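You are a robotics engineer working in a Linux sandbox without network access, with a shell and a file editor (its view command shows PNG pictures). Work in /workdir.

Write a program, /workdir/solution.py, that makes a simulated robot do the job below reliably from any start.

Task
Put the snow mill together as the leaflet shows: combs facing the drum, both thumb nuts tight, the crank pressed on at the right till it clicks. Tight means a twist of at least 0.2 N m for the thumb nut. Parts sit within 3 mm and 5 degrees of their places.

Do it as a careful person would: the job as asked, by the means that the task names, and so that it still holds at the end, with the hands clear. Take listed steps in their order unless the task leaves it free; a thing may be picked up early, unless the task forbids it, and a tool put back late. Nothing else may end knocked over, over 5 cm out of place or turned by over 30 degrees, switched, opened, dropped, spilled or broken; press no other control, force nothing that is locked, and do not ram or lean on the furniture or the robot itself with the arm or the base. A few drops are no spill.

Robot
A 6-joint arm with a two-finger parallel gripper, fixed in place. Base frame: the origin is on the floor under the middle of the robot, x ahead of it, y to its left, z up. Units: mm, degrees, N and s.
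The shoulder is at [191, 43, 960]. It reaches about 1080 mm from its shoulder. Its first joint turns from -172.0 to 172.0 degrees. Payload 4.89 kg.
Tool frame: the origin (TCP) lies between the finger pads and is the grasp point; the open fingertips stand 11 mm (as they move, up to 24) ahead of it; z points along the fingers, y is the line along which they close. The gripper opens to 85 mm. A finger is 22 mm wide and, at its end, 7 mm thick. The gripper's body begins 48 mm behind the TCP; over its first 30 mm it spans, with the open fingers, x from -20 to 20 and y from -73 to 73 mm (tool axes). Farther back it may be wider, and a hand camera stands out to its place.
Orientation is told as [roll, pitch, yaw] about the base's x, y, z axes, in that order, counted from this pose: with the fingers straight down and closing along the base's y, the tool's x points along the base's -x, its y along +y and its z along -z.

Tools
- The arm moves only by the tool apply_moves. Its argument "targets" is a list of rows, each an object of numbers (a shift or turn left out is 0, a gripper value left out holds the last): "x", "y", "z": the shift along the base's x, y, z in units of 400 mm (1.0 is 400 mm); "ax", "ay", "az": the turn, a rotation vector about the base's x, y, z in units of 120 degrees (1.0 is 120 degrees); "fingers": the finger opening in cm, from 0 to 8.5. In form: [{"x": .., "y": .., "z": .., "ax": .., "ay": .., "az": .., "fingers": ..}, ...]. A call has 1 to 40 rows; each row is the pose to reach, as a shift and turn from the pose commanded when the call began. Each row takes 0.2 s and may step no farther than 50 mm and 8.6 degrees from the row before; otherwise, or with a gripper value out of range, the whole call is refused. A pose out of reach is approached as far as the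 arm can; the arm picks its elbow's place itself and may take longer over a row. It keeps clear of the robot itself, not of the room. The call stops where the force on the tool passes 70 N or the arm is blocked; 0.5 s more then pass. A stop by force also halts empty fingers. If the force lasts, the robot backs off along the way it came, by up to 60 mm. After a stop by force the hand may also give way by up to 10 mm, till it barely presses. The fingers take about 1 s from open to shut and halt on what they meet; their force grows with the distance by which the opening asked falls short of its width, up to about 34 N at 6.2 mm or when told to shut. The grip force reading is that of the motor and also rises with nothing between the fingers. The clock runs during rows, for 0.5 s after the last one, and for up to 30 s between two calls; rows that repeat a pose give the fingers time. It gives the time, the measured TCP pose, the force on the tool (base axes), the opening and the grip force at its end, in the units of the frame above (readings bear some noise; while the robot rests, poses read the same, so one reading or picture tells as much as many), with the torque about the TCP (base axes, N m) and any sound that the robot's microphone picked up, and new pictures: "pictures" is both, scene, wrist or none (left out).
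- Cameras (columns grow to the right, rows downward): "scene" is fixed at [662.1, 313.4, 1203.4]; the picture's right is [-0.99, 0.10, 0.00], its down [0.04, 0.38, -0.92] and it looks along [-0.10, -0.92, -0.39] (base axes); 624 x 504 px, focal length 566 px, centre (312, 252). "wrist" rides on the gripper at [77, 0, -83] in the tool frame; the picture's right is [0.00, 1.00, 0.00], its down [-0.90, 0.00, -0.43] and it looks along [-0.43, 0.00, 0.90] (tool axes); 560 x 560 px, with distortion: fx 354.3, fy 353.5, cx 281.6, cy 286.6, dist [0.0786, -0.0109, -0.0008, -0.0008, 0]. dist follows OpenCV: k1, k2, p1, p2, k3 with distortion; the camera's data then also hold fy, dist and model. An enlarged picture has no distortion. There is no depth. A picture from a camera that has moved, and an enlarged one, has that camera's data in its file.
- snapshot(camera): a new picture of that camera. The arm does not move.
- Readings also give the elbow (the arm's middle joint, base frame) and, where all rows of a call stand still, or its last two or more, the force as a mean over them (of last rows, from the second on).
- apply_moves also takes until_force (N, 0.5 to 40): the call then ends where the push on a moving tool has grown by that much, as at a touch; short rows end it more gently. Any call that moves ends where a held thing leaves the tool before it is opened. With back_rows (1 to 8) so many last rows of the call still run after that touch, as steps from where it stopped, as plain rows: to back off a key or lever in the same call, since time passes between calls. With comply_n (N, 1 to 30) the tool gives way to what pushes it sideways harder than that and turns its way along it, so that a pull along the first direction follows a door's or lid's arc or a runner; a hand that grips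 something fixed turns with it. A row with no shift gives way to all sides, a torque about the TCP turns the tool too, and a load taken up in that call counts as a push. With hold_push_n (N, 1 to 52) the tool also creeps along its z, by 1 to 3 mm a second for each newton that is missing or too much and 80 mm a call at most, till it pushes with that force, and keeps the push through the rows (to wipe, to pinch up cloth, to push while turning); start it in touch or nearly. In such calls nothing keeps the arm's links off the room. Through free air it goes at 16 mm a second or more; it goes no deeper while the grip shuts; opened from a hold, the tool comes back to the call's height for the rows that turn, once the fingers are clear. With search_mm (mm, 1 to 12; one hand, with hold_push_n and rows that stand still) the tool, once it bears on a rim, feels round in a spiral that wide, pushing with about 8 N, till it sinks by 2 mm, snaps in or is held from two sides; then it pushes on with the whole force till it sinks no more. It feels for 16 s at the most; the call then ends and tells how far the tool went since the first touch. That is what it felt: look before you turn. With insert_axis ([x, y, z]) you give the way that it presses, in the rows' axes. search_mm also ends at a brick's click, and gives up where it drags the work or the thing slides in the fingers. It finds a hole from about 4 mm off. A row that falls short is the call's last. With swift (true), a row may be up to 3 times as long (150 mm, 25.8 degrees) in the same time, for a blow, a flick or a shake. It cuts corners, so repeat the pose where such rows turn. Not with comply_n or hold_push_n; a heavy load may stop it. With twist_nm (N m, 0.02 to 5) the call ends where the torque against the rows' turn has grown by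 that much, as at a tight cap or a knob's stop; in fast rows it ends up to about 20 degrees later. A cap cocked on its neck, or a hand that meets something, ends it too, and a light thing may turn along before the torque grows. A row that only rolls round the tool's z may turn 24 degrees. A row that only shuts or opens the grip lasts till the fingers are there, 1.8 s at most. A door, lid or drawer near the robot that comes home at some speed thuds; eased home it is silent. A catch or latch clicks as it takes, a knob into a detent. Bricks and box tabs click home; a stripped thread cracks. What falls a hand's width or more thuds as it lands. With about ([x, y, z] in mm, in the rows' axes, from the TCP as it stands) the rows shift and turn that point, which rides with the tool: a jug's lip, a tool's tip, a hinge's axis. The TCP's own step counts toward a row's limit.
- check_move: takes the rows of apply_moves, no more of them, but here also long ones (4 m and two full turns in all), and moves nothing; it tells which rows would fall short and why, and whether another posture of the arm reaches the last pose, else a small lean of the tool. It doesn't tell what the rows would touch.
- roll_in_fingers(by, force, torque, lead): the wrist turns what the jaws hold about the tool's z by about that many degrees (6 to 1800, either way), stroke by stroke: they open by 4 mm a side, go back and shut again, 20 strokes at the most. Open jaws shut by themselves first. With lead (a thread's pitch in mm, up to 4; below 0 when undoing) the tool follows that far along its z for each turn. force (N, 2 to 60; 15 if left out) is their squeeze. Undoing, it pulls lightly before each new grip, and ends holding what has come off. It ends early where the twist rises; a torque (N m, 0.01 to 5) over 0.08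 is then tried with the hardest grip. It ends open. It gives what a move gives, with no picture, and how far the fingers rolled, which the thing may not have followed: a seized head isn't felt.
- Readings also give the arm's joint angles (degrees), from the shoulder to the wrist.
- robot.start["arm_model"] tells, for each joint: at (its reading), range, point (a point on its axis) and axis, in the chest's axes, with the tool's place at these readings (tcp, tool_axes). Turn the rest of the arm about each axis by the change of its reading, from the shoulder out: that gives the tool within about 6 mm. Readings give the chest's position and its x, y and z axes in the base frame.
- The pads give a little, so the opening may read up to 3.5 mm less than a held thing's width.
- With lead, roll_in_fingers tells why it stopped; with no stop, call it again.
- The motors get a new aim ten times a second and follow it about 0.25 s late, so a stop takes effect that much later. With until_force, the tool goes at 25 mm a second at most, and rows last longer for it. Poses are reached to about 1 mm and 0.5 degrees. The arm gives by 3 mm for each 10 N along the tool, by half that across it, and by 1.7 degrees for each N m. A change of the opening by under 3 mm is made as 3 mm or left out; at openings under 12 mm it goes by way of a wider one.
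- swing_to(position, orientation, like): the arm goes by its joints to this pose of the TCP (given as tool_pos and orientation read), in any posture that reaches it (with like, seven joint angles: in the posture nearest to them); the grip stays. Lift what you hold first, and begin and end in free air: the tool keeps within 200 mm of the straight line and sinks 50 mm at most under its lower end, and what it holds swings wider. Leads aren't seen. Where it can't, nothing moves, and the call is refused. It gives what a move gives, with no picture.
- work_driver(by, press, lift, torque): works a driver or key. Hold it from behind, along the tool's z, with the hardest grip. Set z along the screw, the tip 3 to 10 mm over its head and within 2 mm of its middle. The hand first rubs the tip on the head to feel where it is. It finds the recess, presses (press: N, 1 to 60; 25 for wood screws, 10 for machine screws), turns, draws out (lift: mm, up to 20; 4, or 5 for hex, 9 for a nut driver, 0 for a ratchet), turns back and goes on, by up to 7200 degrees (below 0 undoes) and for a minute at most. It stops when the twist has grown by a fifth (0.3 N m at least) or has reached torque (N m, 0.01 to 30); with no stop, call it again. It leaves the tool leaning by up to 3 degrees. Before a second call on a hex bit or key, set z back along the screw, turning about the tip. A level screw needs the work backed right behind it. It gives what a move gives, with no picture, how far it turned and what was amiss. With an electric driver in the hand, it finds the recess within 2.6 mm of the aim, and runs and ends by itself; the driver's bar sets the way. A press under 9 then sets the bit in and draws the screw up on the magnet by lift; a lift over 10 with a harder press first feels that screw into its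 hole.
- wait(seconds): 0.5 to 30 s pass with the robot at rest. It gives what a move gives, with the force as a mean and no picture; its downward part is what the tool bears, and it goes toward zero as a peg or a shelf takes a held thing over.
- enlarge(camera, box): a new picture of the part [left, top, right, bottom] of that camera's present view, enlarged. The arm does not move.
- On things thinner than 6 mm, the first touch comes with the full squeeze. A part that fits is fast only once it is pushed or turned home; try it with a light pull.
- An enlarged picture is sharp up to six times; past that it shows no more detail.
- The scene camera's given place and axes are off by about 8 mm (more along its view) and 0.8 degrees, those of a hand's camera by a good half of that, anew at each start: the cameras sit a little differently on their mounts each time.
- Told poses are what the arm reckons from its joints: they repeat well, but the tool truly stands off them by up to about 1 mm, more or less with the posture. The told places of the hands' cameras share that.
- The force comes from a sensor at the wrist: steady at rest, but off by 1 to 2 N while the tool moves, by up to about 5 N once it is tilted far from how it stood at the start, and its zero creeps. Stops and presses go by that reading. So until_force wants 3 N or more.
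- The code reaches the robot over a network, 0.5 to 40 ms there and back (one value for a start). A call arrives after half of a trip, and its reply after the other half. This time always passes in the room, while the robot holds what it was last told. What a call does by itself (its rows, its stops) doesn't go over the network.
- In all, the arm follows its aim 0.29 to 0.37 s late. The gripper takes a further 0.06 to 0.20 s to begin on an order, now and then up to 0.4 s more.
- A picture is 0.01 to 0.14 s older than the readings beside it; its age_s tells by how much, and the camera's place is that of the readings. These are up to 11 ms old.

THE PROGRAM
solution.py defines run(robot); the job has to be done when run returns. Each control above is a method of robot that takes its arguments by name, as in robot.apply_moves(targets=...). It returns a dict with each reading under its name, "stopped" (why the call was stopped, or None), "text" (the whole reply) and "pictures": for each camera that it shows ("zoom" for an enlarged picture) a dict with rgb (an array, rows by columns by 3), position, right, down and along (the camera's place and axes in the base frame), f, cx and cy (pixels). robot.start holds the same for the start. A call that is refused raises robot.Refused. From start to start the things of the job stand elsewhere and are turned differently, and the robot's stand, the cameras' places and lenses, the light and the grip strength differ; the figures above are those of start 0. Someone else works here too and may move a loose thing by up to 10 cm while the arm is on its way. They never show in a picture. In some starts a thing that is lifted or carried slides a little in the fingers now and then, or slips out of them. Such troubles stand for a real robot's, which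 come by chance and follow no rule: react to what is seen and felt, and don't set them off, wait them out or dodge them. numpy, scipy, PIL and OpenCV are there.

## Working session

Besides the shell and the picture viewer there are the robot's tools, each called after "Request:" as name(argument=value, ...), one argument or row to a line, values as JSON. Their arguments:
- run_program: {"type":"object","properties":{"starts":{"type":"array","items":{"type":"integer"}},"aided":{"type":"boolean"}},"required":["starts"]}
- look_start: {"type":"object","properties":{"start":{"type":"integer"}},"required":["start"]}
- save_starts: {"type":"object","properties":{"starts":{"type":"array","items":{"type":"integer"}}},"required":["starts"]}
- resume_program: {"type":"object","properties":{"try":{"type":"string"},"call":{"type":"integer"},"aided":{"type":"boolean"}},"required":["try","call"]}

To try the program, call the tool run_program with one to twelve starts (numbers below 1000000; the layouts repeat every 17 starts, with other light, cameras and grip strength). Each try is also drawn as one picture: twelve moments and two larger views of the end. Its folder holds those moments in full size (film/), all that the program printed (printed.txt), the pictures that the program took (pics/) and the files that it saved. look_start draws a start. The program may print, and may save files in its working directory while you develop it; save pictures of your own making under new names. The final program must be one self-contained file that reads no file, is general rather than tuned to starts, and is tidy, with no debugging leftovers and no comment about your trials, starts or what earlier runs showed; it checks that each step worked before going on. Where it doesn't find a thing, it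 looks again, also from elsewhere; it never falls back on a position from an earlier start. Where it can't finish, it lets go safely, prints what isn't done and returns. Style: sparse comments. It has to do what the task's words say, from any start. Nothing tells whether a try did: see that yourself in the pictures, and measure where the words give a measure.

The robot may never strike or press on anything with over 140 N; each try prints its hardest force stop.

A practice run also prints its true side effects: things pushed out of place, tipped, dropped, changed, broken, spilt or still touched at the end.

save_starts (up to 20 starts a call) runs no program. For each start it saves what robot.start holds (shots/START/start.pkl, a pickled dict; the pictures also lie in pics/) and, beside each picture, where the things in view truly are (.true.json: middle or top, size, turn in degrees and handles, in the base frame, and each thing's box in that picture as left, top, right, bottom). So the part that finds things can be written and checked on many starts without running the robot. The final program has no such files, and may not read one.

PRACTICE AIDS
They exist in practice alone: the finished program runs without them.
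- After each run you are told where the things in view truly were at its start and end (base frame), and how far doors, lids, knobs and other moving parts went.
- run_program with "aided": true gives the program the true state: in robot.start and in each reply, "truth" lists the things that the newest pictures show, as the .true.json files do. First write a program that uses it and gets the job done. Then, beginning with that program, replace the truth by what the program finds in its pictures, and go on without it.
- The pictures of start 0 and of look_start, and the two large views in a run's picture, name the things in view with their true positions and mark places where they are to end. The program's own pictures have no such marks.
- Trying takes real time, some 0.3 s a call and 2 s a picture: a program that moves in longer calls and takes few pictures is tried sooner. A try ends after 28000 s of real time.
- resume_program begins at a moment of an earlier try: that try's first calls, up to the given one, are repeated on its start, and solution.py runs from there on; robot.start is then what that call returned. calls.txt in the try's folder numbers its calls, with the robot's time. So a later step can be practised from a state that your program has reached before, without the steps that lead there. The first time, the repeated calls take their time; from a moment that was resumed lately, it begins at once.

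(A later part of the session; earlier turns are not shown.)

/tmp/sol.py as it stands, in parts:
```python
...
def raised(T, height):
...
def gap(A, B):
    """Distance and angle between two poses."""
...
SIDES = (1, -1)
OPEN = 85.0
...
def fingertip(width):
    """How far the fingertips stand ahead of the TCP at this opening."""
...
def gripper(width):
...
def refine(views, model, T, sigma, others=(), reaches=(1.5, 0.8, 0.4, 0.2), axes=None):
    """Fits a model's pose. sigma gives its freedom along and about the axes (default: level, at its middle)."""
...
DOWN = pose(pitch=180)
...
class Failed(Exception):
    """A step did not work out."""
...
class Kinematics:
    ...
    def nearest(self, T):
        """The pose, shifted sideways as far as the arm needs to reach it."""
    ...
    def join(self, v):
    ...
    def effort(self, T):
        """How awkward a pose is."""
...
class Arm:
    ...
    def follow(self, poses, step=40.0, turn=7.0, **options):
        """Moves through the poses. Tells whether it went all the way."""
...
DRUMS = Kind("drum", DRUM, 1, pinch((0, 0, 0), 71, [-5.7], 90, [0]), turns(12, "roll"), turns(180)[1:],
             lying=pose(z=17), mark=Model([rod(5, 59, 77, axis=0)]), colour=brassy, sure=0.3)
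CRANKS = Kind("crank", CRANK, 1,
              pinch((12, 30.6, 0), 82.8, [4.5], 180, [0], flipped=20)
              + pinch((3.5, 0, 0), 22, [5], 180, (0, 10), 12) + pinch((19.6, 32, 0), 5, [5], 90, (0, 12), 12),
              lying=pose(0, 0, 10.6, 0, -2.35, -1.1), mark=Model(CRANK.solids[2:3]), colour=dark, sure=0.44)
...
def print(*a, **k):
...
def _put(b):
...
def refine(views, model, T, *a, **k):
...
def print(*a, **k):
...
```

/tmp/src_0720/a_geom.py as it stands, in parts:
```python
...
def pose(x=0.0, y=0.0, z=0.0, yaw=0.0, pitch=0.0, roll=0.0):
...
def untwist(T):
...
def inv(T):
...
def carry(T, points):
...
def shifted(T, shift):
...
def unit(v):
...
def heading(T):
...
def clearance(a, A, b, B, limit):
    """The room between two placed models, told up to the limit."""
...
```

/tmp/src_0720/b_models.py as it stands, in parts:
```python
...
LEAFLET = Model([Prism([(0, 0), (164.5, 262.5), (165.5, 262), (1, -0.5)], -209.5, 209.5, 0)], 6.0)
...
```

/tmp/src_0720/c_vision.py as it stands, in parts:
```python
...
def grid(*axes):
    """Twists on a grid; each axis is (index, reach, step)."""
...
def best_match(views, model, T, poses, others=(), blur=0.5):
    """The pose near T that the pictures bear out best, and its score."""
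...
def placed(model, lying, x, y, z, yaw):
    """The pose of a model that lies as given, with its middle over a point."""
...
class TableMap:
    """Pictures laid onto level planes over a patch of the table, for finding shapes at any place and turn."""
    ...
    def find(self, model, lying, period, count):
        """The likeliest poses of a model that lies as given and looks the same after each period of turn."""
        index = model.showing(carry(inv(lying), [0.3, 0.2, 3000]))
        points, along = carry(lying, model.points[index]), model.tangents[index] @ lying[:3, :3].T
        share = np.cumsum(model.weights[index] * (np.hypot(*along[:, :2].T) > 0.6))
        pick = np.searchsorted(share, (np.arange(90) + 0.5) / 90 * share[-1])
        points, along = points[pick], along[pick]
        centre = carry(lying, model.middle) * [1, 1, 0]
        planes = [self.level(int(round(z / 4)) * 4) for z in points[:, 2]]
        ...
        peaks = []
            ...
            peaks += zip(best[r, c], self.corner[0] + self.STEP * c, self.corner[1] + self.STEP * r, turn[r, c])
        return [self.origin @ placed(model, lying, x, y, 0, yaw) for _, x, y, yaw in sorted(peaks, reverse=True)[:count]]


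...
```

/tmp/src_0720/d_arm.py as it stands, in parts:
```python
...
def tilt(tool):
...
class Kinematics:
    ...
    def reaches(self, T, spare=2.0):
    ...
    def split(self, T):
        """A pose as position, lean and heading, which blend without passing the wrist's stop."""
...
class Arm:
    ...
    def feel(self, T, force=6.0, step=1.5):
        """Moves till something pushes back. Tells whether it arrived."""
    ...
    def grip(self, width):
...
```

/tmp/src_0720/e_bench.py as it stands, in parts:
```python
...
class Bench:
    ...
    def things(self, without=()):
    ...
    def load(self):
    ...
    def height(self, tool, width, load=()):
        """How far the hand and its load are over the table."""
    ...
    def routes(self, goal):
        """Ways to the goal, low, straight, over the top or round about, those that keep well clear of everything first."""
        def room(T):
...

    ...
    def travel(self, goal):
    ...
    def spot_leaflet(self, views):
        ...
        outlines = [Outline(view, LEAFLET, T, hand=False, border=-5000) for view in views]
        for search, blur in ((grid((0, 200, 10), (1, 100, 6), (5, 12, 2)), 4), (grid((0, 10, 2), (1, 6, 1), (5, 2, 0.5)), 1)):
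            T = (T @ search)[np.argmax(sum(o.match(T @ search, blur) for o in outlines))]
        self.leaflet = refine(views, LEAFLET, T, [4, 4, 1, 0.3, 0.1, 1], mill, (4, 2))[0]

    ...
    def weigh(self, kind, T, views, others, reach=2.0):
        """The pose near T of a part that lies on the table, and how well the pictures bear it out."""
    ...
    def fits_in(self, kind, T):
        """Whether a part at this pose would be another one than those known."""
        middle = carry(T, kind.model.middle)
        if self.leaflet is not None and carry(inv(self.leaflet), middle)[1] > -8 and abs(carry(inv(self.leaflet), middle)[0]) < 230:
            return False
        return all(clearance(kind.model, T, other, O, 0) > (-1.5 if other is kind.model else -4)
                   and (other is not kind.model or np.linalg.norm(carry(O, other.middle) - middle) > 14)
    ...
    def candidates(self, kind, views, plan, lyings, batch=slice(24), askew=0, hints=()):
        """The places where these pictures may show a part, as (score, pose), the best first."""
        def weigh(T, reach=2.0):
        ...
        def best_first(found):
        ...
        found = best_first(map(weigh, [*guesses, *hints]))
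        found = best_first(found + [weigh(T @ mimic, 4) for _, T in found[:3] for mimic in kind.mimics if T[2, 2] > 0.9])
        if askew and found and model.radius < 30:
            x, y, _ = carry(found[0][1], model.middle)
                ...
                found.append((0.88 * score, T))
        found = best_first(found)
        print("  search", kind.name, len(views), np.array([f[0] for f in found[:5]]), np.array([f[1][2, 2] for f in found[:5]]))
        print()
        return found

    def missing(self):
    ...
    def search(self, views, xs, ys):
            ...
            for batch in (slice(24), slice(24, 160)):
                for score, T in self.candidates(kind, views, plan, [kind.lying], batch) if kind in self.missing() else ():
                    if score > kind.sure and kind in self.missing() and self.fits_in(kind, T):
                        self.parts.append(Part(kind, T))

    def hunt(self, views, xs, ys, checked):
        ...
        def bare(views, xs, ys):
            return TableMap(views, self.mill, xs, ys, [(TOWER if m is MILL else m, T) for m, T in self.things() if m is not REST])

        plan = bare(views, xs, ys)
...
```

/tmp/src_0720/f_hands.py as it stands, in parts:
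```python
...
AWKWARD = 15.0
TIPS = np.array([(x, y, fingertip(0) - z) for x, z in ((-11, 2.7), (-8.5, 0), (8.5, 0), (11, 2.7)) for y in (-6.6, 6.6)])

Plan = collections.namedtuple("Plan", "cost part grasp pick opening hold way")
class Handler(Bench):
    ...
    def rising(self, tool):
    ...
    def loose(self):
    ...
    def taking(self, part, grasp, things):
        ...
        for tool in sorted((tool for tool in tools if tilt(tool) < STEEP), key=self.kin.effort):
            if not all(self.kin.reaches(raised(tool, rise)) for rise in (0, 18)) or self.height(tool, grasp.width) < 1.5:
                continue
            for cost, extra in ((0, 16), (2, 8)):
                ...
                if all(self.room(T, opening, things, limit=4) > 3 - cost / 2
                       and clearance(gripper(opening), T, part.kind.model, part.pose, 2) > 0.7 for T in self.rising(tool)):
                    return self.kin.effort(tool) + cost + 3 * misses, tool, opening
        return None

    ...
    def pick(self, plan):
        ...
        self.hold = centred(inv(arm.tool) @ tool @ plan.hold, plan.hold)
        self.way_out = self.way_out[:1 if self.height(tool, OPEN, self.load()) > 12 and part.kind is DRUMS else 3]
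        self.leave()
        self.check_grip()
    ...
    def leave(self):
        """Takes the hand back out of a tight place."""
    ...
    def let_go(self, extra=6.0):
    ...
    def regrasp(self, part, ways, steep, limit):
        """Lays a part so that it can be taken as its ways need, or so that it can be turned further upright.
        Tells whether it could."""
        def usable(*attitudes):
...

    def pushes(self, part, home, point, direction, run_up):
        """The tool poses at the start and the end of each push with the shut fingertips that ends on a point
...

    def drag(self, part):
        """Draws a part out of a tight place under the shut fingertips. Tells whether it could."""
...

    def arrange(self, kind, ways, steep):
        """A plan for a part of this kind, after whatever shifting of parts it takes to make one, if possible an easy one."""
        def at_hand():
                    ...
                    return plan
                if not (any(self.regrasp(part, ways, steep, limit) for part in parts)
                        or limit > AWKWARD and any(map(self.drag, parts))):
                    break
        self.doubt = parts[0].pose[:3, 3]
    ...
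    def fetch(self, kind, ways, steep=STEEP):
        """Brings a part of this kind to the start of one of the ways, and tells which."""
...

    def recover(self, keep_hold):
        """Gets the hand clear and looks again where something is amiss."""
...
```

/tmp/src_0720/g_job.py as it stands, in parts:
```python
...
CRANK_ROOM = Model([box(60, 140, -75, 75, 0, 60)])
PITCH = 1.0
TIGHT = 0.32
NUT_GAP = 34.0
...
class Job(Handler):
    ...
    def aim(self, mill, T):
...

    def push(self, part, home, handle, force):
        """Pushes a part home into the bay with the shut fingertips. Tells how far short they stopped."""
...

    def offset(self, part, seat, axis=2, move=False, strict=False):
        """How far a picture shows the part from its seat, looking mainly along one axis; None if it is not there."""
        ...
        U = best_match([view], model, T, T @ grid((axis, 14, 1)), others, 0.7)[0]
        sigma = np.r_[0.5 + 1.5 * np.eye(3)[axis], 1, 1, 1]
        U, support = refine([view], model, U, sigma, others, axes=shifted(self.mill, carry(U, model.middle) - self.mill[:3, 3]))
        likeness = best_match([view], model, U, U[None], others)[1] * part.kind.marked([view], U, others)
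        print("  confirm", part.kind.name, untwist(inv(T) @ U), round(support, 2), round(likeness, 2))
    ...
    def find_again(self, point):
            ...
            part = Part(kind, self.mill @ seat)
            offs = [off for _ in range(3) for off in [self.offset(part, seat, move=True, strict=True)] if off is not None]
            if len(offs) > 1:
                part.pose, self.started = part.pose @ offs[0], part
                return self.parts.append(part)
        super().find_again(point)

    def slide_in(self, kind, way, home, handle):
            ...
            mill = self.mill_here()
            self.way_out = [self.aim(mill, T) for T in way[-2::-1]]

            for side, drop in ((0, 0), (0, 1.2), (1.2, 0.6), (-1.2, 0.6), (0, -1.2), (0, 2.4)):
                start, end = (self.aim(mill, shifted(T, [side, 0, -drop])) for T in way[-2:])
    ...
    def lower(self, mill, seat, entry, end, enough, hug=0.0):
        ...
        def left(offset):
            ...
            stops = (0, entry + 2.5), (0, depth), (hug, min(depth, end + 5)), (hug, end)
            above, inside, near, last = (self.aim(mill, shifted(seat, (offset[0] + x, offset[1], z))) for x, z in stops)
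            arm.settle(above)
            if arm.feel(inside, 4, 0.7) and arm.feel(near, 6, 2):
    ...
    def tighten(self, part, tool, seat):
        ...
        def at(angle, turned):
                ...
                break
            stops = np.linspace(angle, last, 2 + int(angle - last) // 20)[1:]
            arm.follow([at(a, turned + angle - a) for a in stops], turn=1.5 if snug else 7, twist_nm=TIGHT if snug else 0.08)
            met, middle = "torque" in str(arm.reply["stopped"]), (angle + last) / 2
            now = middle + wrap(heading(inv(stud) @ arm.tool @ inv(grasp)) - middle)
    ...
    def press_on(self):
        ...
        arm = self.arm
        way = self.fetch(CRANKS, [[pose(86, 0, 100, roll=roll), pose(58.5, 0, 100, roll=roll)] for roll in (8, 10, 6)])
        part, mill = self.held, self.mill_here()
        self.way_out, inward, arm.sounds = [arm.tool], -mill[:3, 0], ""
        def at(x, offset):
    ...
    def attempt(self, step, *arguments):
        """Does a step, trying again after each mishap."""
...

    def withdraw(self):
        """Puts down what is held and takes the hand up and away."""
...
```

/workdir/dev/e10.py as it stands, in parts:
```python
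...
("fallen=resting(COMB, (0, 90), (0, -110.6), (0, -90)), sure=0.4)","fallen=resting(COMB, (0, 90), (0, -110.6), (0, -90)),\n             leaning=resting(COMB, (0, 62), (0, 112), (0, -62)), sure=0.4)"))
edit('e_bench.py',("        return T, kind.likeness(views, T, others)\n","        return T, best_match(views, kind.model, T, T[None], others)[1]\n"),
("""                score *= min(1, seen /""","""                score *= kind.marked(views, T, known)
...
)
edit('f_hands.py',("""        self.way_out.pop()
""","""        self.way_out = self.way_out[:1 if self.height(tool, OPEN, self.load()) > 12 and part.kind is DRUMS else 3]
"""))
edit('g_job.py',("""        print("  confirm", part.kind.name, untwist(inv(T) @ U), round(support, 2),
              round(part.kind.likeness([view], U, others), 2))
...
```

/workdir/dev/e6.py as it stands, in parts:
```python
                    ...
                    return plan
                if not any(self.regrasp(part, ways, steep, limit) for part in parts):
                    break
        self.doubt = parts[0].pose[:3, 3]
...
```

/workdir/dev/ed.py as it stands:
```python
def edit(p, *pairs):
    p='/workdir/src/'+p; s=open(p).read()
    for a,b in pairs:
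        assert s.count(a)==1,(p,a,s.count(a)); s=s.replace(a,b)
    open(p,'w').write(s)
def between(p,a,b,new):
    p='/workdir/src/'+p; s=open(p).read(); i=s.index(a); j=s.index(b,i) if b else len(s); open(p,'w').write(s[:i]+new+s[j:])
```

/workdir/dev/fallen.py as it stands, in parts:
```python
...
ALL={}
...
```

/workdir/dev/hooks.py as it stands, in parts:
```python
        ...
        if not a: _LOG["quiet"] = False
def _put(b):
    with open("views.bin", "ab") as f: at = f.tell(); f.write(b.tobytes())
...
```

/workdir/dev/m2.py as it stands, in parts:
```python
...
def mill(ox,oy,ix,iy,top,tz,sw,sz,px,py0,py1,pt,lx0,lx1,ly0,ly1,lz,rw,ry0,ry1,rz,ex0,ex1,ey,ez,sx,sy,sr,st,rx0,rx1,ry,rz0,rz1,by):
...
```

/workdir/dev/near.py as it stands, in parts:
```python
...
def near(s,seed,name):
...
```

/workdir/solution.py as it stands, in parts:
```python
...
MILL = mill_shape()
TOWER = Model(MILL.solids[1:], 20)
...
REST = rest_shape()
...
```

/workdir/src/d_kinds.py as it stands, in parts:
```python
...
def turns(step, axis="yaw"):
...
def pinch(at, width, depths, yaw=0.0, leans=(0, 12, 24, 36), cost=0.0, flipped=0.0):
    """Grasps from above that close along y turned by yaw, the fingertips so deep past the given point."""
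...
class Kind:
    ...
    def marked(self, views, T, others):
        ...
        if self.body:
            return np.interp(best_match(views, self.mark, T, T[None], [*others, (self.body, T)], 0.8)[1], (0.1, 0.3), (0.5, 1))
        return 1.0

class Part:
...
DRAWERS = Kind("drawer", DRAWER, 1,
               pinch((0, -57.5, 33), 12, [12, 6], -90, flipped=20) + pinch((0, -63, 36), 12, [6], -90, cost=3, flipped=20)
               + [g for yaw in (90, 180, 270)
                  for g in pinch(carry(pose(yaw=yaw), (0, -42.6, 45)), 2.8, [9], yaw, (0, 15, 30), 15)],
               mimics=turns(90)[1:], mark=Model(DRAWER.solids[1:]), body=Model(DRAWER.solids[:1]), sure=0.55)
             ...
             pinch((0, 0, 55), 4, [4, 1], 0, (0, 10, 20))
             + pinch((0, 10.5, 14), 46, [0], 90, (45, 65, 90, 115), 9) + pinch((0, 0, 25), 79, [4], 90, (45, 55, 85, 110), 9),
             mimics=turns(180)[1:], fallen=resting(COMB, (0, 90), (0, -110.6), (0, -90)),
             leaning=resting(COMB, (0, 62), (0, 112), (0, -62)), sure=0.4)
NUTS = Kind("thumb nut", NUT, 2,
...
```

```bash
cd /workdir/dev; cat > e12.py <<'E'
from ed import *
between('f_hands.py',"    def drag(self, part):","    def arrange(",'''    def nudge(self, part):
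        """Pushes a part out of a tight place with the shut fingertips. Tells whether it could."""
        def room(shift, limit):
            return min(clearance(model, shifted(part.pose, shift + [0, 0, 3]), *thing, limit) for thing in others)

        def roomy(shift):
            edge = cv2.pointPolygonTest(self.ground, carry(inv(self.mill), middle + shift)[:2], True)
            return min(room(shift, 60), edge + 40)

        arm, model, others = self.arm, part.kind.model, self.things([part])
        steps, own = np.linspace(0, 1, 9)[:, None], room(np.zeros(3), 4)
        middle, corners = carry(part.pose, model.middle), carry(part.pose, model.corners)
        shifts = sorted((carry(T, [length, 0, 0]) for T in turns(15) for length in (40, 70)), key=roomy, reverse=True)
        for shift in (s for s in shifts if roomy(s) > own + 5 and all(room(d, 4) > own - 1 for d in steps * s)):
            point = middle + unit(shift) * ((corners - middle) @ unit(shift)).min()
            point[2] = corners[:, 2].min() + 5
            for start, end in self.pushes(part, part.pose, point, unit(shift), 8):
                line = [shifted(end, d) for d in steps * shift]
                line += self.rising(line[-1])
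                if all(self.kin.reaches(T) and self.room(T, 0, others, limit=3) > 2 for T in line):
                    print("nudge", part.kind.name, carry(inv(self.mill), point), shift, round(tilt(end)))
                    arm.grip(0)
                    self.travel(self.rising(start)[-1])
                    if arm.feel(start, 5, 4) and arm.feel(shifted(end, shift), 6, 4):
                        part.pose = shifted(part.pose, shift)
                    self.way_out = self.rising(shifted(arm.tool, -3 * unit(shift)))
                    self.doubt, self.misses = part.pose[:3, 3], []
                    self.recover(False)
                    return True
        return False

''')
edit('f_hands.py',("map(self.drag, parts)","map(self.nudge, parts)"))
E
./py e12.py; cat > t21.py <<'E'
from near import *
names="bearing,keeper,thumb nut,comb".split(',')
for seed in map(int,sys.argv[1:]): near(sorted(ALL)[seed%len(ALL)],seed,names[seed%len(names)])
E
(./py t21.py 0 3 7 > /tmp/n1.txt & ./py t21.py 8 27 > /tmp/n2.txt; wait); cat /tmp/n1.txt /tmp/n2.txt | cut -c1-200; cat resume.py
```

```text
0/0 bearing att3 [ 15. 109.] 30 s; FAIL left bearing Failed('no way to bring the bearing to the mill') ['drop_in', 'fetch', 'arrange']
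4/3 comb att3 [-89.  66.] 17 s; FAIL front comb Failed('no way to bring the comb to the mill') ['drop_in', 'fetch', 'arrange']
10/7 comb att1 [ 18. 129.] 7 s; FAIL front comb Failed('no way to bring the comb to the mill') ['drop_in', 'fetch', 'arrange']
11/8 bearing att1 [ -83. -131.] 19 s; FAIL left bearing Failed('no way to bring the bearing to the mill') ['drop_in', 'fetch', 'arrange']
4/27 comb att3 [-70. 112.] 9 s; FAIL front comb Failed('no way to bring the comb to the mill') ['drop_in', 'fetch', 'arrange']
# resume.py RUN FIRST [LAST]: builds a solution.py that goes on from the start of step FIRST of that run
from common import *
import subprocess
L=pickle.load(open(rundir(sys.argv[1])+'/log.pkl','rb')); k=int(sys.argv[2]); last=int(sys.argv[3]) if len(sys.argv)>3 else 99
st=L['states'][k]; s=int(sys.argv[1].split('start')[1]); w=pickle.load(open(f'/workdir/shots/{s%17}/start.pkl','rb'))['pictures']['wrist']
r=lambda a:'np.array(%s)'%np.asarray(a).tolist()
open('/tmp/res.py','w').write(f'''
def _run(robot):
    robot.start.setdefault("pictures", {{}})["wrist"] = dict(rgb=np.zeros((560, 560, 3)), f={w['f']}, cx={w['cx']}, cy={w['cy']})
    job = Job(robot)
    job.mill, job.leaflet, job.arm.mount, job.ground = {r(st['mill'])}, {r(st['leaflet'])}, {r(st['mount'])}, np.float32({r(st['ground'])})
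    job.reserved = [(RUNWAY, job.mill), (CRANK_ROOM, job.mill)]
    for name, T, seated in [{', '.join('(%r, %s, %r)'%(n,r(T),z) for n,T,z in st['parts'])}]:
        job.parts.append(Part(next(k for k in KINDS if k.name == name), T)); job.parts[-1].seated = seated
    for name, step, *arguments in list(job.steps())[{k}:{last+1}]:
        job.attempt(step, *arguments)
''')
subprocess.run(['/workdir/build.sh','/tmp/res.py']); print('resume at call',st['call'])
```

```bash
cd /workdir/dev; cat > t22.py <<'E'
from near import *
import near as N
names="bearing,keeper,thumb nut,comb".split(',')
def tr(j,label,k):
    name=label.split(' att')[0].split(' ',1)[1]; part=[p for p in j.loose() if p.kind.name==name][0]; model=part.kind.model; others=j.things([part])
    print(label,[(q.kind.name,carry(inv(j.mill),q.pose[:3,3])[:2].round(),round(clearance(model,part.pose,q.kind.model,q.pose,90))) for q in j.parts if q is not part and not q.seated and clearance(model,part.pose,q.kind.model,q.pose,90)<90], 'leaf',untwist(inv(j.mill)@j.leaflet)[:2], clearance(model,part.pose,LEAFLET,j.leaflet,90))
    room=lambda shift,limit: min(clearance(model, shifted(part.pose, shift + [0, 0, 3]), *thing, limit) for thing in others)
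    steps, own = np.linspace(0, 1, 9)[:, None], room(np.zeros(3), 4)
    middle, corners = carry(part.pose, model.middle), carry(part.pose, model.corners)
    for T in turns(30):
        s=j.mill[:3,:3]@carry(T,[40,0,0]); edge = cv2.pointPolygonTest(j.ground, carry(inv(j.mill), middle + s)[:2], True)
        point = middle + unit(s) * ((corners - middle) @ unit(s)).min(); point[2] = corners[:, 2].min() + 5
        print('  ',round(heading(T)),'room',round(room(s,60)),'edge',round(edge),'free',all(room(d, 4) > own - 1 for d in steps * s),'pushes',len(list(j.pushes(part, part.pose, point, unit(s), 8))))
N.trial=tr
for seed in map(int,sys.argv[1:]): N.near(sorted(ALL)[seed%len(ALL)],seed,names[seed%len(names)])
E
./py t22.py 8 3 7
```

```text
11/8 bearing att1 [ -83. -131.] [('comb', array([ -84., -175.]), 7), ('thumb nut', array([-138., -110.]), 30)] leaf [  1.28 207.71] 90
   0 room 13 edge 91 free True pushes 0
   30 room 4 edge 108 free True pushes 0
   60 room -3 edge 117 free False pushes 0
   90 room -3 edge 116 free False pushes 0
   120 room 8 edge 101 free True pushes 0
   150 room -6 edge 85 free False pushes 0
   180 room -2 edge 65 free False pushes 0
   -150 room 3 edge 47 free True pushes 1
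   -120 room -3 edge 38 free False pushes 0
   -90 room -2 edge 40 free False pushes 0
   -60 room -3 edge 52 free False pushes 0
   -30 room -1 edge 70 free False pushes 0
4/3 comb att3 [-89.  66.] [('keeper', array([-92., -68.]), 61)] leaf [-42.4  167.74] 40.665375085002054
   0 room -6 edge 19 free False pushes 0
   30 room 5 edge -1 free False pushes 0
   60 room 12 edge -15 free True pushes 0
   90 room 12 edge -20 free True pushes 0
   120 room 15 edge -14 free True pushes 0
   150 room 19 edge 1 free True pushes 0
   180 room 16 edge 21 free True pushes 0
   -150 room 12 edge 41 free True pushes 0
   -120 room 12 edge 55 free True pushes 0
   -90 room -3 edge 60 free False pushes 0
   -60 room -7 edge 54 free False pushes 0
   -30 room -14 edge 39 free False pushes 4
10/7 comb att1 [ 18. 129.] [('hopper', array([233.,  11.]), 66)] leaf [ 97.49 202.93] 25.716077373558726
   0 room 19 edge -88 free True pushes 0
   30 room 8 edge -106 free True pushes 0
   60 room -1 edge -119 free False pushes 0
   90 room 0 edge -121 free False pushes 0
   120 room -1 edge -112 free False pushes 0
   150 room 10 edge -95 free True pushes 0
   180 room 19 edge -75 free True pushes 0
   -150 room 3 edge -56 free True pushes 0
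   -120 room -3 edge -44 free False pushes 0
   -90 room -3 edge -42 free False pushes 0
   -60 room -3 edge -50 free False pushes 0
   -30 room 3 edge -67 free True pushes 0
```

```bash
cd /workdir; grep -n -A8 "^drag" runs/028_start9/log.txt | head -50 | cut -c1-260; ls runs/028_start9 | head; grep -c "^drag" runs/02[68]*/log.txt
```

```text
64:drag bearing [-110.63  -97.15   15.98] [-28.28  28.28   0.  ] 15
65-  review comb 0.52 [-0.21 -0.01  0.24 -0.    0.    0.18]
66-  review comb 0.63 [-0.14  0.52  0.21  0.   -0.   -0.02]
67-  review bearing 0.01 [-1.89 -0.67 -0.   -0.    0.    2.  ]
68-  review thumb nut 0.87 [ 0.04  0.14 -0.18 -0.   -0.   -0.01]
69-fetch bearing 11.8 24 27.2
70-  locate bearing 0.68 [-0.03 -0.04  0.13 -0.    0.   -0.07]
71-  grip bearing 19.1 19.2 [-0.1  0.5  0.4]
72-  regard [0.36 0.57 0.51] [ 0.13 -0.   -0.23 -0.16  0.07  0.18] [-0.15  0.64  0.42]
--
286:drag thumb nut [-128.86  -87.01   18.88] [40.  0.  0.] 0
287-  review thumb nut 0.01 [-0.  0.  0.  0.  0. -2.]
288:drag thumb nut [-129.02  -87.07   18.85] [40.  0.  0.] 0
289-  review thumb nut 0.02 [ 0.56  0.83 -0.   -0.   -0.   -4.  ]
290:drag thumb nut [-129.07  -86.68   19.1 ] [40.  0.  0.] 0
291-  review thumb nut 0.01 [-2.58 -1.16 -0.    0.    0.   -2.  ]
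292:drag thumb nut [-129.23  -86.46   19.07] [40.  0.  0.] 0
293-  review thumb nut 0.02 [ 0.69  2.13 -0.   -0.    0.   -4.  ]
294:drag thumb nut [-129.21  -86.28   18.9 ] [40.  0.  0.] 0
295-  review thumb nut 0.02 [-1.14 -2.59 -0.    0.    0.   -4.  ]
296-  ! no way to bring the thumb nut to the mill (call 1606, view 263)
297-  review thumb nut 0.95 [ 0.09  0.12  0.07 -0.    0.    1.92]
298:drag thumb nut [-129.38  -86.22   18.95] [40.  0.  0.] 0
299-  review thumb nut 0.01 [ 0.26 -2.82  0.    0.    0.    4.  ]
300:drag thumb nut [-129.56  -86.3    19.08] [40.  0.  0.] 0
301-  review thumb nut 0.02 [-0.1  -2.23  0.    0.   -0.   -4.  ]
302-park thumb nut [-140.  -70.   13.   90.    0.    0.] 25.5
303-  locate thumb nut 0.83 [ 0.23  0.24  0.08  0.    0.   -0.58]
304-   ~ 2841.0 1691 {'out of reach, approached as far as the arm can': "row 12 (row 12: the arm would meet the robot's body; short by 4.0 mm and 0.0 degrees)"}
305-   ~ 2841.8 1692 {'out of reach, approached as far as the arm can': "row 1 (row 1: the arm would meet the robot's body; short by 5.0 mm and 0.0 degrees)"}
306-   ~ 2842.7 1693 {'out of reach, approached as far as the arm can': "row 1 (row 1: the arm would meet the robot's body; short by 5.0 mm and 0.0 degrees)"}
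307-   ~ 2843.5 1694 {'out of reach, approached as far as the arm can': "row 1 (row 1: the arm would meet the robot's body; short by 5.0 mm and 0.0 degrees)"}
308-   ~ 2844.3 1695 {'out of reach, approached as far as the arm can': "row 1 (row 1: the arm would meet the robot's body; short by 5.0 mm and 0.0 degrees)"}
--
311:drag thumb nut [-121.79  -75.03   19.1 ] [40.  0.  0.] 0
312-  review thumb nut 0.02 [ 0.26  1.98 -0.   -0.   -0.   -4.  ]
313:drag thumb nut [-121.7   -74.67   18.96] [40.  0.  0.] 0
314-  review thumb nut 0.02 [-1.71 -1.44 -0.   -0.   -0.    4.  ]
315:drag thumb nut [-121.76  -74.49   19.06] [40.  0.  0.] 0
316-  review thumb nut 0.02 [ 0.36 -0.93  0.    0.   -0.    0.  ]
317:drag thumb nut [-122.26  -73.96   19.1 ] [40.  0.  0.] 0
318-  review thumb nut 0.01 [ 2.2  0.4 -0.   0.   0.   2. ]
319:drag thumb nut [-122.38  -73.6    18.83] [40.  0.  0.] 0
320-  review thumb nut 0.02 [ 0.  0.  0.  0. -0.  4.]
321-  ! no way to bring the thumb nut to the mill (call 1884, view 314)
322-  review thumb nut 0.95 [-0.04  0.13  0.08 -0.    0.    2.05]
323:drag thumb nut [-122.81  -73.16   18.91] [40.  0.  0.] 0
324-  review thumb nut 0.01 [-1.38  0.29 -0.    0.   -0.   -4.  ]
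325:drag thumb nut [-122.94  -72.97   19.02] [40.  0.  0.] 0
326-  review thumb nut 0.01 [ 0.34  2.81 -0.   -0.   -0.   -4.  ]
calls.txt
film
film.png
log.pkl
log.txt
pics
printed.txt
search.txt
solution.py
views.bin
runs/026_start12/log.txt:0
runs/026_start15/log.txt:0
runs/026_start17/log.txt:0
runs/026_start20/log.txt:0
runs/026_start22/log.txt:0
runs/026_start24/log.txt:0
runs/026_start25/log.txt:0
runs/026_start27/log.txt:0
runs/028_start1/log.txt:0
runs/028_start12/log.txt:0
runs/028_start13/log.txt:0
runs/028_start4/log.txt:0
runs/028_start9/log.txt:26
```

```bash
cd /workdir/dev; cat > e13.py <<'E'
from ed import *
import re,glob
between('f_hands.py',"    def pushes(self","    def arrange(","")
edit('f_hands.py',
('''                if not (any(self.regrasp(part, ways, steep, limit) for part in parts)
                        or limit > AWKWARD and any(map(self.nudge, parts))):
''','''                if not any(self.regrasp(part, ways, steep, limit) for part in parts):
'''),
('''TIPS = np.array([(x, y, fingertip(0) - z) for x, z in ((-11, 2.7), (-8.5, 0), (8.5, 0), (11, 2.7)) for y in (-6.6, 6.6)])
''',''),
("        self.way_out = self.way_out[:1 if self.height(tool, OPEN, self.load()) > 12 and part.kind is DRUMS else 3]\n",
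 "        self.way_out = self.way_out[:1 if part.kind is DRUMS else 3]\n"),
('''        """A plan for a part of this kind, after whatever shifting of parts it takes to make one, if possible an easy one."""''',
 '''        """A plan for a part of this kind, an easy one if possible, after whatever shifting of parts that takes."""'''),
('''        """Lays a part so that it can be taken as its ways need, or so that it can be turned further upright.
        Tells whether it could."""''','''        """Lays a part as its ways need it, or a stage nearer to upright. Tells whether it could."""'''),
('''                       and clearance(gripper(opening), T, part.kind.model, part.pose, 2) > 0.7 for T in self.rising(tool)):
''','''                       and clearance(gripper(opening), T, part.kind.model, part.pose, 2) > 0.7
                       for T in self.rising(tool)):
'''),
('''            if not all(self.kin.reaches(raised(tool, rise)) for rise in (0, 18)) or self.height(tool, grasp.width) < 1.5:
''','''            if self.height(tool, grasp.width) < 1.5 or not all(self.kin.reaches(raised(tool, z)) for z in (0, 18)):
'''),
)
between('g_job.py',"    def push(self","    def offset(",'''    def pushing(self, part, home, handle):
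        """The easiest start and end of a push into the bay with the shut fingertips."""
        options, along, run_up = [], self.mill[:3, 1], gap(home, part.pose)[0] + 9
        for side, lean, yaw in itertools.product(range(0, 360, 45), (0, 15, 25, 35, 45), range(0, 360, 90)):
            turned = pose(yaw=heading(self.mill) + side) @ pose(pitch=lean) @ pose(yaw=yaw - side) @ DOWN
            tips = carry(turned, TIPS)
            contact = carry(home, handle) - tips[tips @ along > (tips @ along).max() - 0.5].mean(0)
            start, near, end = (shifted(turned, contact - back * along) for back in (run_up, 3, 0))
            if self.kin.reaches(start) and self.kin.reaches(end) and (lean or not side):
                options.append((self.kin.effort(end), start, near, end))
        for _, start, near, end in sorted(options, key=lambda o: o[0]):
            if (self.room(end, 0, self.things([part]), limit=3) > 2 and self.height(end, 0) > 3
                    and self.room(near, 0, [(part.kind.model, home)], limit=3) > 1.5
                    and all(self.room(T, 0, self.things(), limit=3) > 2 for T in self.rising(start))):
                return start, end
        raise Failed(f"no room to push the {part.kind.name}")

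    def push(self, part, home, handle, force):
        """Pushes a part home by its handle. Tells how far short it stopped."""
        arm, along, home = self.arm, self.mill[:3, 1], self.mill @ home
        start, end = self.pushing(part, home, handle)
        arm.grip(0)
        self.travel(start)
        self.way_out = [start] + self.rising(start)[3:]
        if arm.feel(shifted(end, -7 * along), force, 3):
            arm.feel(shifted(end, 4 * along), force, 0.7)
        short = (end - arm.tool)[:3, 3] @ along
        print("  push", round(tilt(end)), short, arm.force)
        part.pose = shifted(home, -max(0.0, short) * along)
        self.leave()
        return short

''')
edit('g_job.py',
("PITCH = 1.0\n",'''TIPS = np.array([(s * x, t * 6.6, fingertip(0) - z) for x, z in ((11, 2.7), (8.5, 0)) for s in SIDES for t in SIDES])
PITCH = 1.0
'''),
('''        sigma = np.r_[0.5 + 1.5 * np.eye(3)[axis], 1, 1, 1]
        U, support = refine([view], model, U, sigma, others, axes=shifted(self.mill, carry(U, model.middle) - self.mill[:3, 3]))
''','''        axes = shifted(self.mill, carry(U, model.middle) - self.mill[:3, 3])
        U, support = refine([view], model, U, np.r_[0.5 + 1.5 * np.eye(3)[axis], 1, 1, 1], others, axes=axes)
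'''),
('''            offs = [off for _ in range(3) for off in [self.offset(part, seat, move=True, strict=True)] if off is not None]
            if len(offs) > 1:
                part.pose, self.started = part.pose @ offs[0], part
                return self.parts.append(part)
''','''            looks = [self.offset(part, seat, move=True, strict=True) for _ in range(3)]
            offsets = [off for off in looks if off is not None]
            if len(offsets) > 1:
                part.pose, self.started = part.pose @ offsets[0], part
                self.parts.append(part)
                return
'''),
('''            self.way_out = [self.aim(mill, T) for T in way[-2::-1]]

''','''            self.way_out = [self.aim(mill, T) for T in way[-2::-1]]
'''),
('''            above, inside, near, last = (self.aim(mill, shifted(seat, (offset[0] + x, offset[1], z))) for x, z in stops)
''','''            above, inside, near, last = (self.aim(mill, shifted(seat, np.r_[offset + [x, 0], z])) for x, z in stops)
'''),
('''            stops = np.linspace(angle, last, 2 + int(angle - last) // 20)[1:]
            arm.follow([at(a, turned + angle - a) for a in stops], turn=1.5 if snug else 7, twist_nm=TIGHT if snug else 0.08)
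''','''            stroke = [at(a, turned + angle - a) for a in np.linspace(angle, last, 2 + int(angle - last) // 20)[1:]]
            arm.follow(stroke, turn=1.5 if snug else 7, twist_nm=TIGHT if snug else 0.08)
'''),
('''        way = self.fetch(CRANKS, [[pose(86, 0, 100, roll=roll), pose(58.5, 0, 100, roll=roll)] for roll in (8, 10, 6)])
''','''        way = self.fetch(CRANKS, [[pose(x, 0, 100, roll=roll) for x in (86, 58.5)] for roll in (8, 10, 6)])
'''),
)
between('g_job.py',"    def withdraw(self):",None,'''    def unload(self):
        """Lowers a part that is still held onto whatever is below it."""
        if self.held:
            self.arm.feel(raised(self.arm.tool, -self.height(self.arm.tool, self.arm.width, self.load())), 4, 3)
            self.let_go()

    def rise(self):
        self.travel(self.kin.nearest(raised(self.arm.tool, 80)))

    def withdraw(self):
        """Puts down what is held and takes the hand up and away."""
        self.doubt = None
        for move in (self.recover, self.unload, self.rise):
            try:
                move()
            except (Failed, self.robot.Refused) as failure:
                print("While withdrawing:", failure)


def run(robot):
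    job = Job(robot)
    to_do = list(job.steps())
    try:
        job.attempt(job.look_round)
        while to_do:
            job.attempt(*to_do[0][1:])
            del to_do[0]
    except Stuck as failure:
        print(f"Stopped, because {failure}. Not fitted:", ", ".join(name for name, *_ in to_do))
    finally:
        job.withdraw()
''')
edit('f_hands.py',("    def recover(self, keep_hold):","    def recover(self, keep_hold=False):"),("            self.recover(False)\n","            self.recover()\n"))
edit('e_bench.py',
('''        """Whether a part at this pose would be another one than those known."""
        middle = carry(T, kind.model.middle)
        if self.leaflet is not None and carry(inv(self.leaflet), middle)[1] > -8 and abs(carry(inv(self.leaflet), middle)[0]) < 230:
            return False
''','''        """Whether a part at this pose would be a new one, not a known one or a picture in the leaflet."""
        middle = carry(T, kind.model.middle)
        x, y, _ = carry(inv(self.leaflet), middle)
        if abs(x) < 230 and y > -8:
            return False
'''),
('''        found = best_first(found)
        print("  search", kind.name, len(views), np.array([f[0] for f in found[:5]]), np.array([f[1][2, 2] for f in found[:5]]))
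        print()
        return found
''','''        print("  search", kind.name, len(views), np.array([(s, T[2, 2]) for s, T in best_first(found)[:5]]).T); print()
        return best_first(found)
'''))
for f in glob.glob('/workdir/src/*.py'):
    s=open(f).read()
    s=re.sub(r'^( +)print\("(  |CAL|park|fetch)',r'\1trace("\2',s,flags=re.M).replace("; print()","; trace()")
    open(f,'w').write(s)
E
./py e13.py; cd ..; cat > build.sh <<'E'
#!/bin/bash
cd /workdir
if [ "$1" = final ]; then cat src/[a-z]_*.py | grep -v '^ *trace(' > /tmp/sol.py; else cat src/[a-z]_*.py dev/hooks.py $1 > /tmp/sol.py; fi
python -m py_compile /tmp/sol.py && cp /tmp/sol.py solution.py && wc -l solution.py
E
python - <<'E'
s=open('/workdir/dev/hooks.py').read()
s=s.replace("def _put(b):","def trace(*a): print(*a)\ndef _put(b):",1); open('/workdir/dev/hooks.py','w').write(s)
s=open('/workdir/dev/common.py').read()
s=s.replace("    g={}\n","    g={'trace':print}\n",1); open('/workdir/dev/common.py','w').write(s)
E
./build.sh final; grep -n "print(" solution.py; awk 'length>120{print FILENAME":"FNR": "length}' src/*.py; python -m pyflakes solution.py 2>&1 | head; python -m pycodestyle --version
```

```text
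1926 solution.py
1912:                print("While withdrawing:", failure)
1924:        print(f"Stopped, because {failure}. Not fitted:", ", ".join(name for name, *_ in to_do))
src/c_vision.py:235: 121
src/d_kinds.py:56: 127
src/d_kinds.py:70: 122
src/d_kinds.py:86: 126
src/e_bench.py:82: 123
src/e_bench.py:212: 126
src/e_bench.py:304: 121
src/e_bench.py:326: 122
src/e_bench.py:333: 130
python3.13: No module named pyflakes
python3.13: No module named pycodestyle
```

```bash
cd /workdir/dev; cat > e14.py <<'E'
from ed import *
edit('c_vision.py',
('''        return [self.origin @ placed(model, lying, x, y, 0, yaw) for _, x, y, yaw in sorted(peaks, reverse=True)[:count]]
''','''        peaks.sort(reverse=True)
        return [self.origin @ placed(model, lying, x, y, 0, yaw) for _, x, y, yaw in peaks[:count]]
'''))
edit('d_kinds.py',
('''            return np.interp(best_match(views, self.mark, T, T[None], [*others, (self.body, T)], 0.8)[1], (0.1, 0.3), (0.5, 1))
''','''            _, score = best_match(views, self.mark, T, T[None], [*others, (self.body, T)], 0.8)
            return np.interp(score, (0.1, 0.3), (0.5, 1))
'''),
('''               pinch((0, -57.5, 33), 12, [12, 6], -90, flipped=20) + pinch((0, -63, 36), 12, [6], -90, cost=3, flipped=20)
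''','''               pinch((0, -57.5, 33), 12, [12, 6], -90, flipped=20)
               + pinch((0, -63, 36), 12, [6], -90, cost=3, flipped=20)
'''),
('''             + pinch((0, 10.5, 14), 46, [0], 90, (45, 65, 90, 115), 9) + pinch((0, 0, 25), 79, [4], 90, (45, 55, 85, 110), 9),
''','''             + pinch((0, 10.5, 14), 46, [0], 90, (45, 65, 90, 115), 9)
             + pinch((0, 0, 25), 79, [4], 90, (45, 55, 85, 110), 9),
'''))
edit('e_bench.py',
('''        """Ways to the goal, low, straight, over the top or round about, those that keep well clear of everything first."""''',
 '''        """Ways to the goal: low, straight, over the top or round about; those that keep well clear come first."""'''),
('''        for search, blur in ((grid((0, 200, 10), (1, 100, 6), (5, 12, 2)), 4), (grid((0, 10, 2), (1, 6, 1), (5, 2, 0.5)), 1)):
''','''        for search, blur in ((grid((0, 200, 10), (1, 100, 6), (5, 12, 2)), 4),
                             (grid((0, 10, 2), (1, 6, 1), (5, 2, 0.5)), 1)):
'''),
('''        found = best_first(found + [weigh(T @ mimic, 4) for _, T in found[:3] for mimic in kind.mimics if T[2, 2] > 0.9])
''','''        found = best_first(found + [weigh(T @ turn, 4) for _, T in found[:3] for turn in kind.mimics if T[2, 2] > 0.9])
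'''),
('''                for score, T in self.candidates(kind, views, plan, [kind.lying], batch) if kind in self.missing() else ():
                    if score > kind.sure and kind in self.missing() and self.fits_in(kind, T):
                        self.parts.append(Part(kind, T))
''','''                for score, T in self.candidates(kind, views, plan, [kind.lying], batch):
                    if score > kind.sure and kind in self.missing() and self.fits_in(kind, T):
                        self.parts.append(Part(kind, T))
                if kind not in self.missing():
                    break
'''),
('''            return TableMap(views, self.mill, xs, ys, [(TOWER if m is MILL else m, T) for m, T in self.things() if m is not REST])
''','''            covers = [(TOWER if model is MILL else model, T) for model, T in self.things() if model is not REST]
            return TableMap(views, self.mill, xs, ys, covers)
'''))
edit('g_job.py',
('''    except Stuck as failure:
        print(f"Stopped, because {failure}. Not fitted:", ", ".join(name for name, *_ in to_do))
    finally:
        job.withdraw()
''','''    except Exception as failure:
        trace("FAILED", repr(failure), [(f.name, f.lineno) for f in _tb.extract_tb(failure.__traceback__)][1:])
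        print(f"Stopped: {failure}. Not fitted:", ", ".join(name for name, *_ in to_do))
    job.withdraw()
'''))
E
./py e14.py; cd ..; ./build.sh final; awk 'length>120{print FILENAME":"FNR": "length}' solution.py; cd dev; (./py fake.py 0 1 2 3 4 5 6 7 8 > /tmp/n1.txt & ./py fake.py 9 10 11 12 13 14 15 16 > /tmp/n2.txt; wait); cat /tmp/n1.txt /tmp/n2.txt | cut -c1-220; cd ..; ./build.sh
```

```text
1933 solution.py
0 30 s; park comb ; park thumb nut ; park bearing ; park thumb nut 
1 15 s; park comb ; thumb nut 4.9 8 35.2
2 23 s; park thumb nut ; park thumb nut ; park crank 
3 11 s; 
4 13 s; park thumb nut ; keeper 4.2 12 35.2; hopper 9.3 24 85.0;   span 40 -30 5.5
5 32 s; park thumb nut ; park comb ; park bearing ; park thumb nut 
6 11 s; park comb ; park thumb nut 
7 12 s; park thumb nut ; park comb ; park thumb nut ; hopper 5.0 12 85.0
8 9 s; park bearing ; keeper 4.0 12 35.2
9 21 s; park thumb nut ; bearing 4.1 12 35.2; bearing 10.1 24 27.2; park keeper 
10 31 s; park drawer ; park thumb nut ; park comb ; park thumb nut 
11 15 s; park thumb nut ; park comb 
12 18 s; park thumb nut ; park comb ; keeper 4.1 12 35.2; park keeper ;   span 40 -50 5.499993
13 15 s; park thumb nut ; park comb 
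14 13 s; park comb ; park thumb nut ; keeper 8.0 24 35.2
15 17 s; park thumb nut ; park thumb nut ; park keeper 
16 16 s; park thumb nut ; park thumb nut ; park bearing 
2028 solution.py
```

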